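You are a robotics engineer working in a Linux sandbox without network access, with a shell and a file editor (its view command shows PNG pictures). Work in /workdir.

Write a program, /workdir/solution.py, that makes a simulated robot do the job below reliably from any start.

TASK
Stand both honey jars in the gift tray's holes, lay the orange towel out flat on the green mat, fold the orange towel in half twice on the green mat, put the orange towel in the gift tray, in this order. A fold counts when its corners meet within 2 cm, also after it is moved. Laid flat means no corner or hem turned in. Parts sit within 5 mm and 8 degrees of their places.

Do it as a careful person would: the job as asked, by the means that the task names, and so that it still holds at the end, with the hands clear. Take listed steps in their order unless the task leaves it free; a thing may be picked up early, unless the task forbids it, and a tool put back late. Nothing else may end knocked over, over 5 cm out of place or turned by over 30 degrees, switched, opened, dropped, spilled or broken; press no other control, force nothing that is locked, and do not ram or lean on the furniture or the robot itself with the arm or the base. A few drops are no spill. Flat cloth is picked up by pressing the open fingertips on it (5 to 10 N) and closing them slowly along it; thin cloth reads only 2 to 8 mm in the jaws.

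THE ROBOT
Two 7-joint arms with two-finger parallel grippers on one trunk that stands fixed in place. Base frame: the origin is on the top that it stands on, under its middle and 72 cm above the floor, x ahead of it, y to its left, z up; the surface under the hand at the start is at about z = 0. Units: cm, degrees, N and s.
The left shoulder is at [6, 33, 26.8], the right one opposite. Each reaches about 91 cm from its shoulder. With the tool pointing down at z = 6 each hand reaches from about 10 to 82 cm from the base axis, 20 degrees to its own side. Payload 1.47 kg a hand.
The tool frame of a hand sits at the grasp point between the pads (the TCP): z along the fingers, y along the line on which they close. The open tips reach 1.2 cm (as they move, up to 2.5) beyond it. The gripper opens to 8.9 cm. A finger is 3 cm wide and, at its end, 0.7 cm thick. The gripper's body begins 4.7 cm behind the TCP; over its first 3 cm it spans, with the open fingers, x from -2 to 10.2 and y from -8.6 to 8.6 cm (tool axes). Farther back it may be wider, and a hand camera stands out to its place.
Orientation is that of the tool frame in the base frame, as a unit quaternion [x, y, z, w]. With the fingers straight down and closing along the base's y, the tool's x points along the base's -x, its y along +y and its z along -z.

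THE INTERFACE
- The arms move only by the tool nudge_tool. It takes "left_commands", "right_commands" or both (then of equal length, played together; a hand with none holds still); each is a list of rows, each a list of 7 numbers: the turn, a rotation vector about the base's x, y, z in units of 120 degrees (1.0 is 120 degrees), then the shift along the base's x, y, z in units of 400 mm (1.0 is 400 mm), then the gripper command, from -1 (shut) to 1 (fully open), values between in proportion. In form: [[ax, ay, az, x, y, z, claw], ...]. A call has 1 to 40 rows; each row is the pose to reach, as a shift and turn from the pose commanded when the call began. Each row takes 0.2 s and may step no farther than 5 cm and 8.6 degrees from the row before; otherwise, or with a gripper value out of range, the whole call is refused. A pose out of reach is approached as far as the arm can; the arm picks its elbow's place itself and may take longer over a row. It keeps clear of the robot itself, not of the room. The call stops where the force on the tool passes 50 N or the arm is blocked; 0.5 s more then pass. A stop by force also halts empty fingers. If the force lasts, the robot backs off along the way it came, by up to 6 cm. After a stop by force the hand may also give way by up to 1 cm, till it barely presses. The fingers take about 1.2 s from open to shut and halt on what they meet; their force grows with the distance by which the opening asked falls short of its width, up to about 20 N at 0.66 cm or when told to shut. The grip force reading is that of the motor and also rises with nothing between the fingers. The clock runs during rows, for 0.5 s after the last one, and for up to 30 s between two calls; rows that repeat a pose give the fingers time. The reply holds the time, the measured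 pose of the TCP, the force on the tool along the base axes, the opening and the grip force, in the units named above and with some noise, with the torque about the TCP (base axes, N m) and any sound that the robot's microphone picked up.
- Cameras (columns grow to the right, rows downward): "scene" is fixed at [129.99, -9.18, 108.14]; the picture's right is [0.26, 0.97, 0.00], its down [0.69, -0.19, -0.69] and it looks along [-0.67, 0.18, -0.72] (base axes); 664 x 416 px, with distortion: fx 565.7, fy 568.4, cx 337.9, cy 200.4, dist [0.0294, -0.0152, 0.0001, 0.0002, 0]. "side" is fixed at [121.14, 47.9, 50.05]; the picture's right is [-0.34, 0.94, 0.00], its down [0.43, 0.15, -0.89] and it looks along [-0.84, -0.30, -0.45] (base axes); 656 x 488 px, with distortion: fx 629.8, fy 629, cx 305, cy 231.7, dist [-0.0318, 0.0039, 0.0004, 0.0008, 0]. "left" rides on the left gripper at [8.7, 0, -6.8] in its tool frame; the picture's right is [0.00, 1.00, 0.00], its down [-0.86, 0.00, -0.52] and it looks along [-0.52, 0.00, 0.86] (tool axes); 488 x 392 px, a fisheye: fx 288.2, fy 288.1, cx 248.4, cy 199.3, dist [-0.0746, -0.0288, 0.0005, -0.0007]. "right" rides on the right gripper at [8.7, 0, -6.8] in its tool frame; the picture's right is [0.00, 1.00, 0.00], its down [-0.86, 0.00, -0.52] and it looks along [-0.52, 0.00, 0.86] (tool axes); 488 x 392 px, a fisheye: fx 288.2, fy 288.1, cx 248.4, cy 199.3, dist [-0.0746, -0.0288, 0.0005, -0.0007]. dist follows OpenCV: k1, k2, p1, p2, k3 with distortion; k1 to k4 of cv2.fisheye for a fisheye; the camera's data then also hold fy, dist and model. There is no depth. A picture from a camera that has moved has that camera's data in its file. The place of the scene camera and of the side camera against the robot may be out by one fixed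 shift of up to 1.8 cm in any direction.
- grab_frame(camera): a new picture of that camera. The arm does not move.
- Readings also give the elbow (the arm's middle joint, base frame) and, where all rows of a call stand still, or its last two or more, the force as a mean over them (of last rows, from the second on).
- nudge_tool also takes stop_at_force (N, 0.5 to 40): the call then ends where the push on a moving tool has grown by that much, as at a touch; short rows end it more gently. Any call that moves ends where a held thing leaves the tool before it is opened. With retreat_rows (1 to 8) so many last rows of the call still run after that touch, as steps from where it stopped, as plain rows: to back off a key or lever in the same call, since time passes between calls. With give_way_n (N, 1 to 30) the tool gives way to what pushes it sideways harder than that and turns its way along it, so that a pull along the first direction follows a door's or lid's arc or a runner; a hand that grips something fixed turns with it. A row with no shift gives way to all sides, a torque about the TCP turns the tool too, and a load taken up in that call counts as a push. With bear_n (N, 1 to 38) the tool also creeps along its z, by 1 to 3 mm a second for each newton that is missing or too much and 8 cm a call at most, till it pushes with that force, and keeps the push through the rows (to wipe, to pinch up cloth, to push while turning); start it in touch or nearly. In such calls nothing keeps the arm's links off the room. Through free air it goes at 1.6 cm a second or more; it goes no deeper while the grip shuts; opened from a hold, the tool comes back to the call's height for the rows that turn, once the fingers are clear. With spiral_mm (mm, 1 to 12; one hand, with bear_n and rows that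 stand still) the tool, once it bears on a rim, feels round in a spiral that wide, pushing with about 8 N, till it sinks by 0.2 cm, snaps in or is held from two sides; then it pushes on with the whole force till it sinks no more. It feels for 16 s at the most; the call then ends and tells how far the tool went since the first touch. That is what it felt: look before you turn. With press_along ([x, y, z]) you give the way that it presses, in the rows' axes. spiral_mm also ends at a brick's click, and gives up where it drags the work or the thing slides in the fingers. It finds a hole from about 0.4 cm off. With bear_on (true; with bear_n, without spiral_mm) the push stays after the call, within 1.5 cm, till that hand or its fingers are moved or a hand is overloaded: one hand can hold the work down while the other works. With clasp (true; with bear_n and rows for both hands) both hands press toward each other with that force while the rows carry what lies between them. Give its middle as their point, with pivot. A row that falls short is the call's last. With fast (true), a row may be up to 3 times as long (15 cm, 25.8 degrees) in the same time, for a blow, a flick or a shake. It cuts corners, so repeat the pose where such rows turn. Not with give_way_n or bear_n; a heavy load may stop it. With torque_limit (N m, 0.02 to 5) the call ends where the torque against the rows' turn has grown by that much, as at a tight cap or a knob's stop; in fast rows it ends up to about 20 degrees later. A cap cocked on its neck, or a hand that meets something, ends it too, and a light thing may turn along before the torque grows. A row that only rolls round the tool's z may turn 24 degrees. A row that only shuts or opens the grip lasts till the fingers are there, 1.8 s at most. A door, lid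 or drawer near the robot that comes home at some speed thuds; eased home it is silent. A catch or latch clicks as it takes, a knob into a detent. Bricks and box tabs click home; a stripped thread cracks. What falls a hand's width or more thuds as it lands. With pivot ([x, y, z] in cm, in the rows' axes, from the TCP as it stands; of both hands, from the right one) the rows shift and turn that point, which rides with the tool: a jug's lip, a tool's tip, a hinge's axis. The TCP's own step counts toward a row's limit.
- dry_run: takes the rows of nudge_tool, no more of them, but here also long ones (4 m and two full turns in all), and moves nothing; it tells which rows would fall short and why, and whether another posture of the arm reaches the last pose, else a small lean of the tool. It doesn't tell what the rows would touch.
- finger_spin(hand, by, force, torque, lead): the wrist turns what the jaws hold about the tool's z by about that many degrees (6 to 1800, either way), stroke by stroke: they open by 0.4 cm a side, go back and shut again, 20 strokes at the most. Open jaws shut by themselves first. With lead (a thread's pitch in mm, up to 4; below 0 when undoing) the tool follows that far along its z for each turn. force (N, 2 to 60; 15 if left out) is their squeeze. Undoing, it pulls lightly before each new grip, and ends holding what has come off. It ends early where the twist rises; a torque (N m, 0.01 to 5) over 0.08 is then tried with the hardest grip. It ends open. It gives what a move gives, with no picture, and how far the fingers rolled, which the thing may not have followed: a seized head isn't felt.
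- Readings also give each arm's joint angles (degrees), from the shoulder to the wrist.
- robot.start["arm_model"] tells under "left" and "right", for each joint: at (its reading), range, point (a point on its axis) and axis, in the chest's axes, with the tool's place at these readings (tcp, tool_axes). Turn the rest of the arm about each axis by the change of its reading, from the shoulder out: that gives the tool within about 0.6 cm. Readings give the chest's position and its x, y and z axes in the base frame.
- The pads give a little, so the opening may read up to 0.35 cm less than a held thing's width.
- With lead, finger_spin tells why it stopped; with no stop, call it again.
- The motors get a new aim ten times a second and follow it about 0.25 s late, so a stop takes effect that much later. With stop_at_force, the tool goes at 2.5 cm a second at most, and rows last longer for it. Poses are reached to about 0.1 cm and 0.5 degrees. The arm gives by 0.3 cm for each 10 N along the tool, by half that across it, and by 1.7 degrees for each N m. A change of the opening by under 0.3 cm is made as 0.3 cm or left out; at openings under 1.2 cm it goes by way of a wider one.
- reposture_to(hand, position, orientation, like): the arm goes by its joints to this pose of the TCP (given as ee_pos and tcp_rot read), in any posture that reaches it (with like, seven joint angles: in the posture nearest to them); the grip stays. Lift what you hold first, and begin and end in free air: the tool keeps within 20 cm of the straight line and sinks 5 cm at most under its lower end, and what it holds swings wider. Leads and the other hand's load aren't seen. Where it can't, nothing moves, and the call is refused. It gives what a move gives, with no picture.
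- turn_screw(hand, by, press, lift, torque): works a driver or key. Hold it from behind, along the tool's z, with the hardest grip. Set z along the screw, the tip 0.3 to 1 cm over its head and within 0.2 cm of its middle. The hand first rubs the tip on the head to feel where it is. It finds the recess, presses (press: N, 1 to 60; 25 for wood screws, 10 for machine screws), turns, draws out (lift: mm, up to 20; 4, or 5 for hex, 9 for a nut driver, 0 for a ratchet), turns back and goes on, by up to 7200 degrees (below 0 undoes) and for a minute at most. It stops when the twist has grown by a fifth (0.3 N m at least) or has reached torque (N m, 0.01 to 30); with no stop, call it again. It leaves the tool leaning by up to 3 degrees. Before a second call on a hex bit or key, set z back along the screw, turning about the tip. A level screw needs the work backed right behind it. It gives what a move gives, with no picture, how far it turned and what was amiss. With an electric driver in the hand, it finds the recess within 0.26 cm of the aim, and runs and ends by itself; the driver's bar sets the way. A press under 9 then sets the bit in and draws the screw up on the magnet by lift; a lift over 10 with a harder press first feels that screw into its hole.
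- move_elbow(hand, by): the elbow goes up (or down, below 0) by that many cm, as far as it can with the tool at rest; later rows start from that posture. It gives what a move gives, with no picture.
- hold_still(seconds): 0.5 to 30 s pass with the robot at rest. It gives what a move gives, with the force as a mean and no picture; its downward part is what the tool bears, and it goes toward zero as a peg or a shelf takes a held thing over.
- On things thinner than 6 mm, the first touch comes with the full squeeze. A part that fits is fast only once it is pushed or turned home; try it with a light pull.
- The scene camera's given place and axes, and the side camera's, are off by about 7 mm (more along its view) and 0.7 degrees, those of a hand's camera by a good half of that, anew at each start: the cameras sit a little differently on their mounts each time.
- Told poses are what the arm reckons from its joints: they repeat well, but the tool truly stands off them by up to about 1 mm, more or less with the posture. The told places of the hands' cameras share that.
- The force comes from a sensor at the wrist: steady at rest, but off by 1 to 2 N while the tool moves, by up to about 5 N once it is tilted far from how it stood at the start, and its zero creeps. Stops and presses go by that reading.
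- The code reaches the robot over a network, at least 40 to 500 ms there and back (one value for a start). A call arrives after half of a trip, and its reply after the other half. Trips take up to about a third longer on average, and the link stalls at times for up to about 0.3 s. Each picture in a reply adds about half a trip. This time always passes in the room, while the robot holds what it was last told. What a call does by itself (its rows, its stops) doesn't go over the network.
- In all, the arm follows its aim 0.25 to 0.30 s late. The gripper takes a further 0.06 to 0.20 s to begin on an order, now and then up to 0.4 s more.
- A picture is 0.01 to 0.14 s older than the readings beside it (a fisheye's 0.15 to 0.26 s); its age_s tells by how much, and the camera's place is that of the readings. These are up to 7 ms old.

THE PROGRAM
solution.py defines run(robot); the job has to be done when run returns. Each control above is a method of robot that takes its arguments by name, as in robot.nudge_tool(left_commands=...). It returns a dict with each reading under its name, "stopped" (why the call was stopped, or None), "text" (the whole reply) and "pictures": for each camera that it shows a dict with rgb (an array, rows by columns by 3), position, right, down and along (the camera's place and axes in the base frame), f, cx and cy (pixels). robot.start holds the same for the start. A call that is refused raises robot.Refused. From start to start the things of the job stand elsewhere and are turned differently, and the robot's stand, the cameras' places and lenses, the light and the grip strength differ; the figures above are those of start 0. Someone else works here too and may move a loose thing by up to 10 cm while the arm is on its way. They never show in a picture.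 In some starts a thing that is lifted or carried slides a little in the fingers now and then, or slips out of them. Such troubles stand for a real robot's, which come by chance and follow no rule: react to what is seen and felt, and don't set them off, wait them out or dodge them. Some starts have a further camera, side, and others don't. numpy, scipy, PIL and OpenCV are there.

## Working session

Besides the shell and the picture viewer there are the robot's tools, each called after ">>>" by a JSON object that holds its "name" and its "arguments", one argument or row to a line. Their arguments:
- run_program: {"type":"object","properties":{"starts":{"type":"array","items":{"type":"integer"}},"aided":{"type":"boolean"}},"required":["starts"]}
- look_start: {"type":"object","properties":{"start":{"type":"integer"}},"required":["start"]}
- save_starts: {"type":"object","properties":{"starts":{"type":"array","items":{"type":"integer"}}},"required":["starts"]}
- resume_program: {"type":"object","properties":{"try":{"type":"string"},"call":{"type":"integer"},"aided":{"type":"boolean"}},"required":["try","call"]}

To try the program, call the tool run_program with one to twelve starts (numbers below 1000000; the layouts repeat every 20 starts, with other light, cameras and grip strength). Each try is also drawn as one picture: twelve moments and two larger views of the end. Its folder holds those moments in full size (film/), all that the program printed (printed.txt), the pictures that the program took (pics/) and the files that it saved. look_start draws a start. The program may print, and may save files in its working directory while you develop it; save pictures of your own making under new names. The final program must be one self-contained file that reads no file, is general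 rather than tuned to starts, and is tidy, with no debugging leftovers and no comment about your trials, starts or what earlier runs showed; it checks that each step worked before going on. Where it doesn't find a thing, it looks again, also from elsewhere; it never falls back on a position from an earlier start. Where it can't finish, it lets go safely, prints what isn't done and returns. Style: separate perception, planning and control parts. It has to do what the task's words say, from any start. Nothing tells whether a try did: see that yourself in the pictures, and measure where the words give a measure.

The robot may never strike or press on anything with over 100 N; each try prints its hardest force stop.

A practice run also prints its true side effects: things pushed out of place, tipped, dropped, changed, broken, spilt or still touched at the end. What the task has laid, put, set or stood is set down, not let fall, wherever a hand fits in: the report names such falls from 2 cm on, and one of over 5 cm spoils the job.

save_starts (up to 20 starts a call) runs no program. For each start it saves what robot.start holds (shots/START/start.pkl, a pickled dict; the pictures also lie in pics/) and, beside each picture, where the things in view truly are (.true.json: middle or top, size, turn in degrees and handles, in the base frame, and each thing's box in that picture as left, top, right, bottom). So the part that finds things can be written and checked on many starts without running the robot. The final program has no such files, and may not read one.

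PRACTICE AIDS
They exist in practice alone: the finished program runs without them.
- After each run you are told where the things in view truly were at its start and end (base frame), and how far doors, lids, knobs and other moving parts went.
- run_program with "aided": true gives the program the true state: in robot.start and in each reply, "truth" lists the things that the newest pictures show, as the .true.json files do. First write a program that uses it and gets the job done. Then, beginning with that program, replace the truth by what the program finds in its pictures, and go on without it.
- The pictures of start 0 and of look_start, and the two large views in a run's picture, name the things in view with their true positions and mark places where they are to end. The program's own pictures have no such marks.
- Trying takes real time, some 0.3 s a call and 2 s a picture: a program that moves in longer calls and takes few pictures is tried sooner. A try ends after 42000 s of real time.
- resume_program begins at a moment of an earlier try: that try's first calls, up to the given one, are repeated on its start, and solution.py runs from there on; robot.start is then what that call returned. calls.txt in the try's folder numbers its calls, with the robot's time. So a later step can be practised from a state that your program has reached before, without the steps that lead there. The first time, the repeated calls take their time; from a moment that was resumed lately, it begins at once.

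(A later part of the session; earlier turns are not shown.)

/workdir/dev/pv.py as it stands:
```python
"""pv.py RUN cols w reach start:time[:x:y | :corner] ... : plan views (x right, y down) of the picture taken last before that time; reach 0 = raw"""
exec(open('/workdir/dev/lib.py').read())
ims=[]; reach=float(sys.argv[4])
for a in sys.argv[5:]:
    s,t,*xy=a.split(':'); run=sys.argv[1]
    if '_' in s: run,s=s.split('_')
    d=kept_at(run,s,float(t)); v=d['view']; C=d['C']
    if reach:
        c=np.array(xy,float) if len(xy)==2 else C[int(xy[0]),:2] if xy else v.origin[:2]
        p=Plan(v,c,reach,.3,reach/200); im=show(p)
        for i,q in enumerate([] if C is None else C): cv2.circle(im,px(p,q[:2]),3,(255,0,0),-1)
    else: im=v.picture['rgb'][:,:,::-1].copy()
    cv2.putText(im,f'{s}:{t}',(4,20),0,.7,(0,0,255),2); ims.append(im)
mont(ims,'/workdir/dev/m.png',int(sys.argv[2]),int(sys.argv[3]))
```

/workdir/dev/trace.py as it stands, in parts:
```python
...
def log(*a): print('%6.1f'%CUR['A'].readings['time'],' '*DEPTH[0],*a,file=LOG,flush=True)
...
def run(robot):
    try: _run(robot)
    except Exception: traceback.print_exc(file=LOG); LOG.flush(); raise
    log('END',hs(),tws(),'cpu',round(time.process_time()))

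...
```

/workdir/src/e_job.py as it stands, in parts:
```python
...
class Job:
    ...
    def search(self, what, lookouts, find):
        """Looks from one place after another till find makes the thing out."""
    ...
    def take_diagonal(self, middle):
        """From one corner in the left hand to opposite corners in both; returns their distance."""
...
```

```bash
cd /workdir && python3 - <<'EOF'
import re,subprocess
A=[]
for s in (60,62,63,64,67,69,71,76):
    last=-99
    for l in open(f'runs/073_start{s}/log.txt'):
        w=l.split()
        if w[1]=='tip':
            t=float(w[0])
            if t-last>22:
                x,y=re.findall(r'-?\d+\.?\d*',l.split('tip')[1])[:2]; A.append(f'{s}:{t}')
            last=t
print(len(A)); subprocess.run(['python3','dev/pv.py','073','8','240','26']+A[:40])
EOF
```

```text
52
```

View /workdir/dev/m.png

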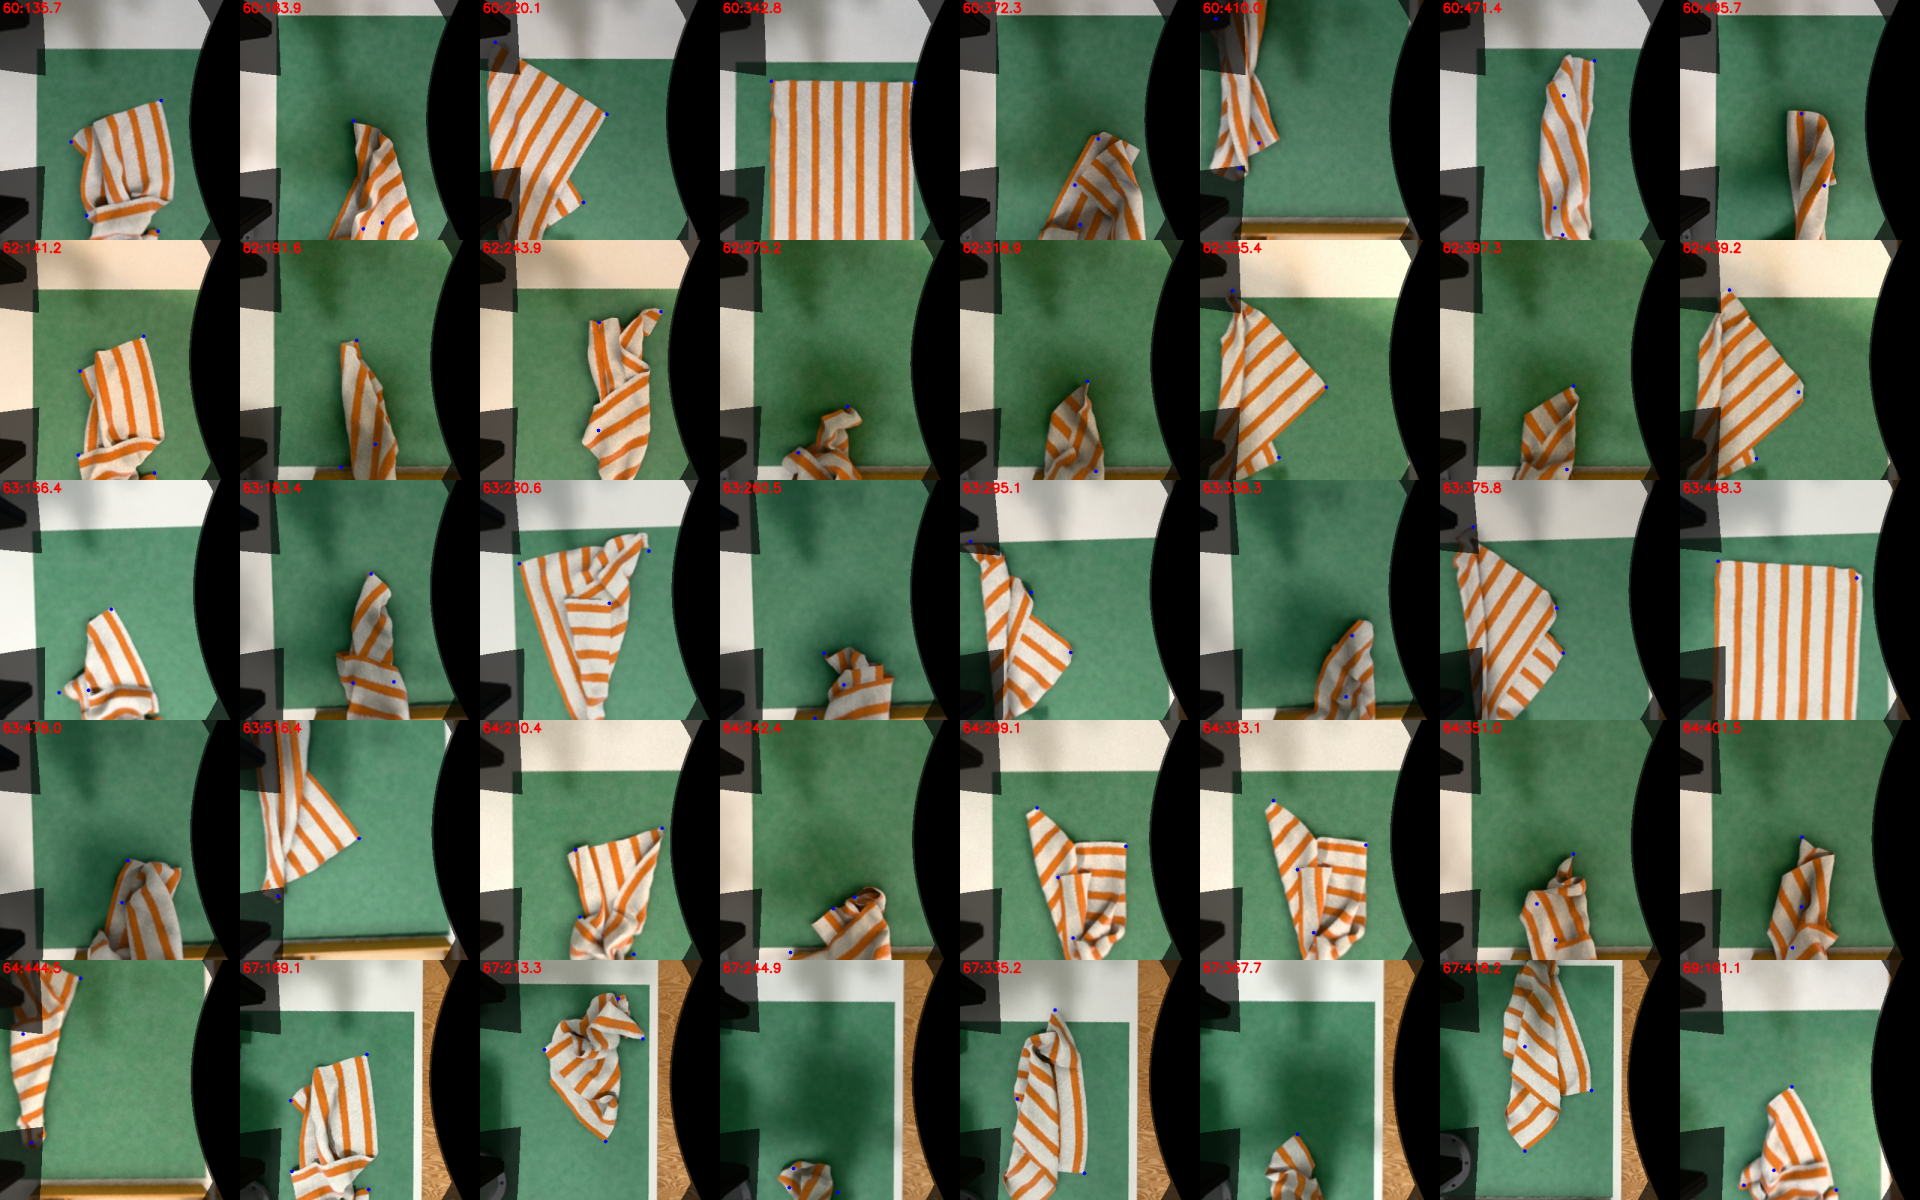

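```bash
cd /workdir && cat > dev/st.py <<'EOF'
"""st.py RUN: which corners the hands held at each stretch"""
import re,sys,glob,json,numpy as np
for f in sorted(glob.glob(f'/workdir/runs/{sys.argv[1]}_start*/log.txt')):
    out=[]
    for l in open(f):
        w=l.split()
        if w[1:2]==['stripes']: out.append('st'+w[2])
        if w[1:2]==['stretch']:
            C=np.array(json.loads(re.search(r'C(\[\[.*?\]\])',l).group(1))); t=''
            for h,p in re.findall(r'([lr])(\[[-\d.,]+\]) w',l):
                d=np.linalg.norm(C-np.array(json.loads(p))+[0,0,2.5],axis=1); t+=' c%d+%.0f'%(d.argmin(),d.min())
            out.append('(@%s S%.0f%s z%s)'%(w[0][:-2],float(w[2]),t,','.join('%.0f'%z for z in C[:,2])))
    print(f.split('start')[-1][:-8],*out)
EOF
python3 dev/st.py 073; tail -8 runs/073_start64/log.txt | cut -c1-230
```

```text
60 (@206 S46 c0+0 c2+2 z30,10,29,9) st-61 (@243 S36 c0+1 c3+1 z34,10,7,33) (@396 S42 c3+1 c1+1 z26,30,9,29) st81 (@433 S36 c2+4 c1+1 z34,34,31,15)
61 (@233 S47 c0+2 c2+2 z30,7,29,9) st-60 (@276 S35 c0+2 c3+0 z33,5,9,34)
62 (@341 S43 c2+3 c0+2 z29,7,29,16) st-56 (@374 S30 c2+3 c1+0 z9,34,33,17) (@424 S43 c2+3 c0+5 z30,9,29,16) st-49 (@462 S30 c2+3 c1+2 z12,33,33,17)
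63 (@279 S42 c0+2 c2+3 z30,11,30,18) st-69 (@316 S27 c0+4 c1+2 z31,36,0,10) (@362 S43 c0+3 c2+2 z28,9,29,10) st-74 (@397 S31 c0+3 c3+1 z31,7,10,35) (@502 S41 c3+1 c1+1 z29,29,6,31) st66 (@535 S36 c2+1 c1+1 z37,33,34,10)
64 (@270 S36 c0+1 c2+6 z30,15,26,1) (@427 S47 c0+2 c2+2 z30,26,29,15) st51 (@464 S39 c0+4 c2+2 z34,28,33,18)
67
69 (@246 S48 c0+1 c2+1 z30,8,30,13) st-71 (@283 S40 c0+1 c3+1 z34,7,7,33)
71 (@278 S51 c0+1 c2+0 z31,9,30,8) st-61 (@316 S38 c0+1 c3+1 z35,10,7,33)
73 (@220 S46 c0+1 c2+1 z30,10,30,10) st-61 (@259 S35 c0+1 c3+1 z34,10,8,33)
76 (@217 S47 c0+2 c2+3 z30,8,28,8) st-57 (@254 S36 c0+2 c3+1 z34,7,7,33) (@401 S49 c3+1 c1+1 z9,29,10,30) st-61 (@463 S36 c3+1 c0+2 z32,11,8,34)
 479.2   rectangle R([40.2 17.4] -12.1 [39.6 14.1] 4.0)
 479.2  !! spread the towel did not open out l[41.8,7.4,33.4] w8.88 r[67.2,-15.0,3.3] w0.33 C[[67.9,-12.0,-46.3],[61.6,-15.4,-37.1],[67.4,-16.5,-0.1],[75.1,-9.1,-20.5]] o0.09 top1.9 d[11.7,37.5,23.0,26.9,46.4,22.3]
 485.7      stop: fell short l[41.8,7.4,33.4] w8.88 r[44.4,-4.4,16.4] w0.33 goal [ 36.   -0.6   8.5 180.    0.    0.    0. ] [-87 -11 122 121  12  54  28]
 494.5   let_go  l[41.8,7.4,33.4] w8.88 r[44.4,-4.4,9.1] w4.05 C[[65.9,-5.8,-22.6],[66.1,-13.5,-11.5],[42.2,-7.0,0.1],[66.0,-5.8,2.4]] o0.20 top3.5 d[13.5,27.3,23.9,25.0,32.8,15.9]
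 497.2   let_go  l[41.8,7.4,33.4] w8.88 r[44.4,-4.4,15.1] w7.05 C[[65.8,-5.8,-22.6],[66.1,-13.5,-11.5],[42.2,-7.0,0.1],[66.0,-5.8,2.4]] o0.20 top3.5 d[13.5,27.3,23.9,25.0,32.8,15.9]
 501.7   reposture right [-143   60  133  135  -39   94    6]
 506.4  free_hands  l[31.0,51.1,28.0] w8.88 r[31.0,-51.1,28.0] w8.88 C[[65.8,-5.8,-22.6],[66.1,-13.5,-11.5],[42.2,-7.0,0.1],[66.0,-5.8,2.4]] o0.20 top3.5 d[13.5,27.3,23.9,25.0,32.8,15.9]
 506.4  END l[31.0,51.1,28.0] w8.88 r[31.0,-51.1,28.0] w8.88 C[[65.8,-5.8,-22.6],[66.1,-13.5,-11.5],[42.2,-7.0,0.1],[66.0,-5.8,2.4]] o0.20 top3.5 d[13.5,27.3,23.9,25.0,32.8,15.9] cpu 9
```

```bash
cd /workdir
cat dev/sil.py; grep -A6 "spread R" runs/073_start76/log.txt | cut -c1-250; python3 dev/sil.py 073 4 480 60:279.9 60:327.9 76:336.9 76:590.9
```

```text
"""sil.py cols w RUN_start:time[:kind] : silhouettes with fitted rectangle; kind 0 flat,1 F1,2 F2"""
LAST=[0]
exec(open('/workdir/dev/lib.py').read())
ims=[]
for a in sys.argv[3:]:
    s,t,*k=a.split(':'); d=kept_at(*s.split('_'),float(t)); k=int(k[0]) if k else 0
    size=np.array([(31.5,43),(21.5,31.5),(15.75,21.5),(21.5,15.75),(21.5,15.75)][k]); z=.6 if k else .3
    if k==4: T=d['tray']; S=towel_in_tray(d['view'],Rectangle(T.place(*COMPARTMENT),T.turn,COMPARTMENT_SIZE)); z=1.1
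    else: S=towel_on_mat(d['view'],d['mat'],d['brink'],z)
    R=S.rectangle(size); reach=size.max()/2+4
    p=Plan(d['view'],R.middle,reach,z,reach/300); im=show(p)
    for q,e in zip(S.edge,R.outside(S.edge)): cv2.circle(im,px(p,q),1 if abs(e)<.8 else 2,(0,255,255) if abs(e)<.8 else (0,0,255),-1)
    cv2.polylines(im,[np.array([px(p,c) for c in R.corners()])],True,(255,0,255),1)
    for q in ([] if d['C'] is None else d['C']): cv2.circle(im,px(p,q[:2]),4,(255,0,0),-1)
    cv2.putText(im,'%s %s f%.1f'%(a,R.size.round(1),S.flaw(R)),(4,20),0,.7,(0,0,255),2); ims.append(im)
mont(ims,'/workdir/dev/m.png',int(sys.argv[1]),int(sys.argv[2]))
 543.4  spread R([27.8 15. ] -2.9 [31.5 43.2] 0.4) l[20.6,14.7,37.4] w8.88 r[31.0,-51.1,28.0] w8.88 C[[42.4,-7.6,0.2],[11.6,-5.4,0.2],[13.4,37.0,0.1],[44.4,35.0,1.2]] o0.99 top1.2 d[30.9,42.4,31.1,42.7,53.2,52.0]
 568.2    !! gather the fingers are empty l[13.6,15.4,4.7] w0.00 r[42.1,14.3,4.3] w0.22 C[[42.5,-5.8,0.2],[11.5,-3.3,0.1],[14.7,37.4,0.1],[45.5,33.5,1.2]] o0.94 top3.2 d[31.1,40.8,31.1,39.4,51.4,50.1]
 568.2   lift_middle False l[13.6,15.4,4.7] w0.00 r[42.1,14.3,4.3] w0.22 C[[42.5,-5.8,0.2],[11.5,-3.3,0.1],[14.7,37.4,0.1],[45.5,33.5,1.2]] o0.94 top3.2 d[31.1,40.8,31.1,39.4,51.4,50.1]
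 571.5   let_go  l[13.6,15.3,9.1] w4.00 r[42.2,14.4,9.1] w3.96 C[[42.5,-5.8,0.2],[11.5,-3.3,0.1],[14.7,37.4,0.1],[45.5,33.5,1.2]] o0.94 top1.7 d[31.1,40.8,31.1,39.4,51.4,50.1]
 579.1    stroke  l[41.1,27.8,8.4] w1.48 r[39.8,0.8,8.4] w1.55 C[[42.0,-7.8,0.2],[11.2,-3.7,0.1],[14.4,37.5,0.1],[45.3,35.3,1.1]] o0.99 top1.1 d[31.1,41.3,31.0,43.2,53.0,51.8]
 585.8    stroke  l[23.2,28.6,8.8] w1.48 r[21.3,1.6,8.4] w1.55 C[[40.6,-5.3,0.2],[14.9,-3.4,0.1],[14.9,37.7,0.1],[44.2,36.1,1.2]] o0.82 top3.9 d[25.8,41.1,29.4,41.6,50.1,49.2]
 590.5    rectangle R([28.7 16.8] -3.0 [26.1 42.4] 0.4)Traceback (most recent call last):
  File "/workdir/dev/sil.py", line 6, in <module>
    s,t,*k=a.split(':'); d=kept_at(*s.split('_'),float(t)); k=int(k[0]) if k else 0
    ^^^^^^
ValueError: not enough values to unpack (expected at least 2, got 1)
```

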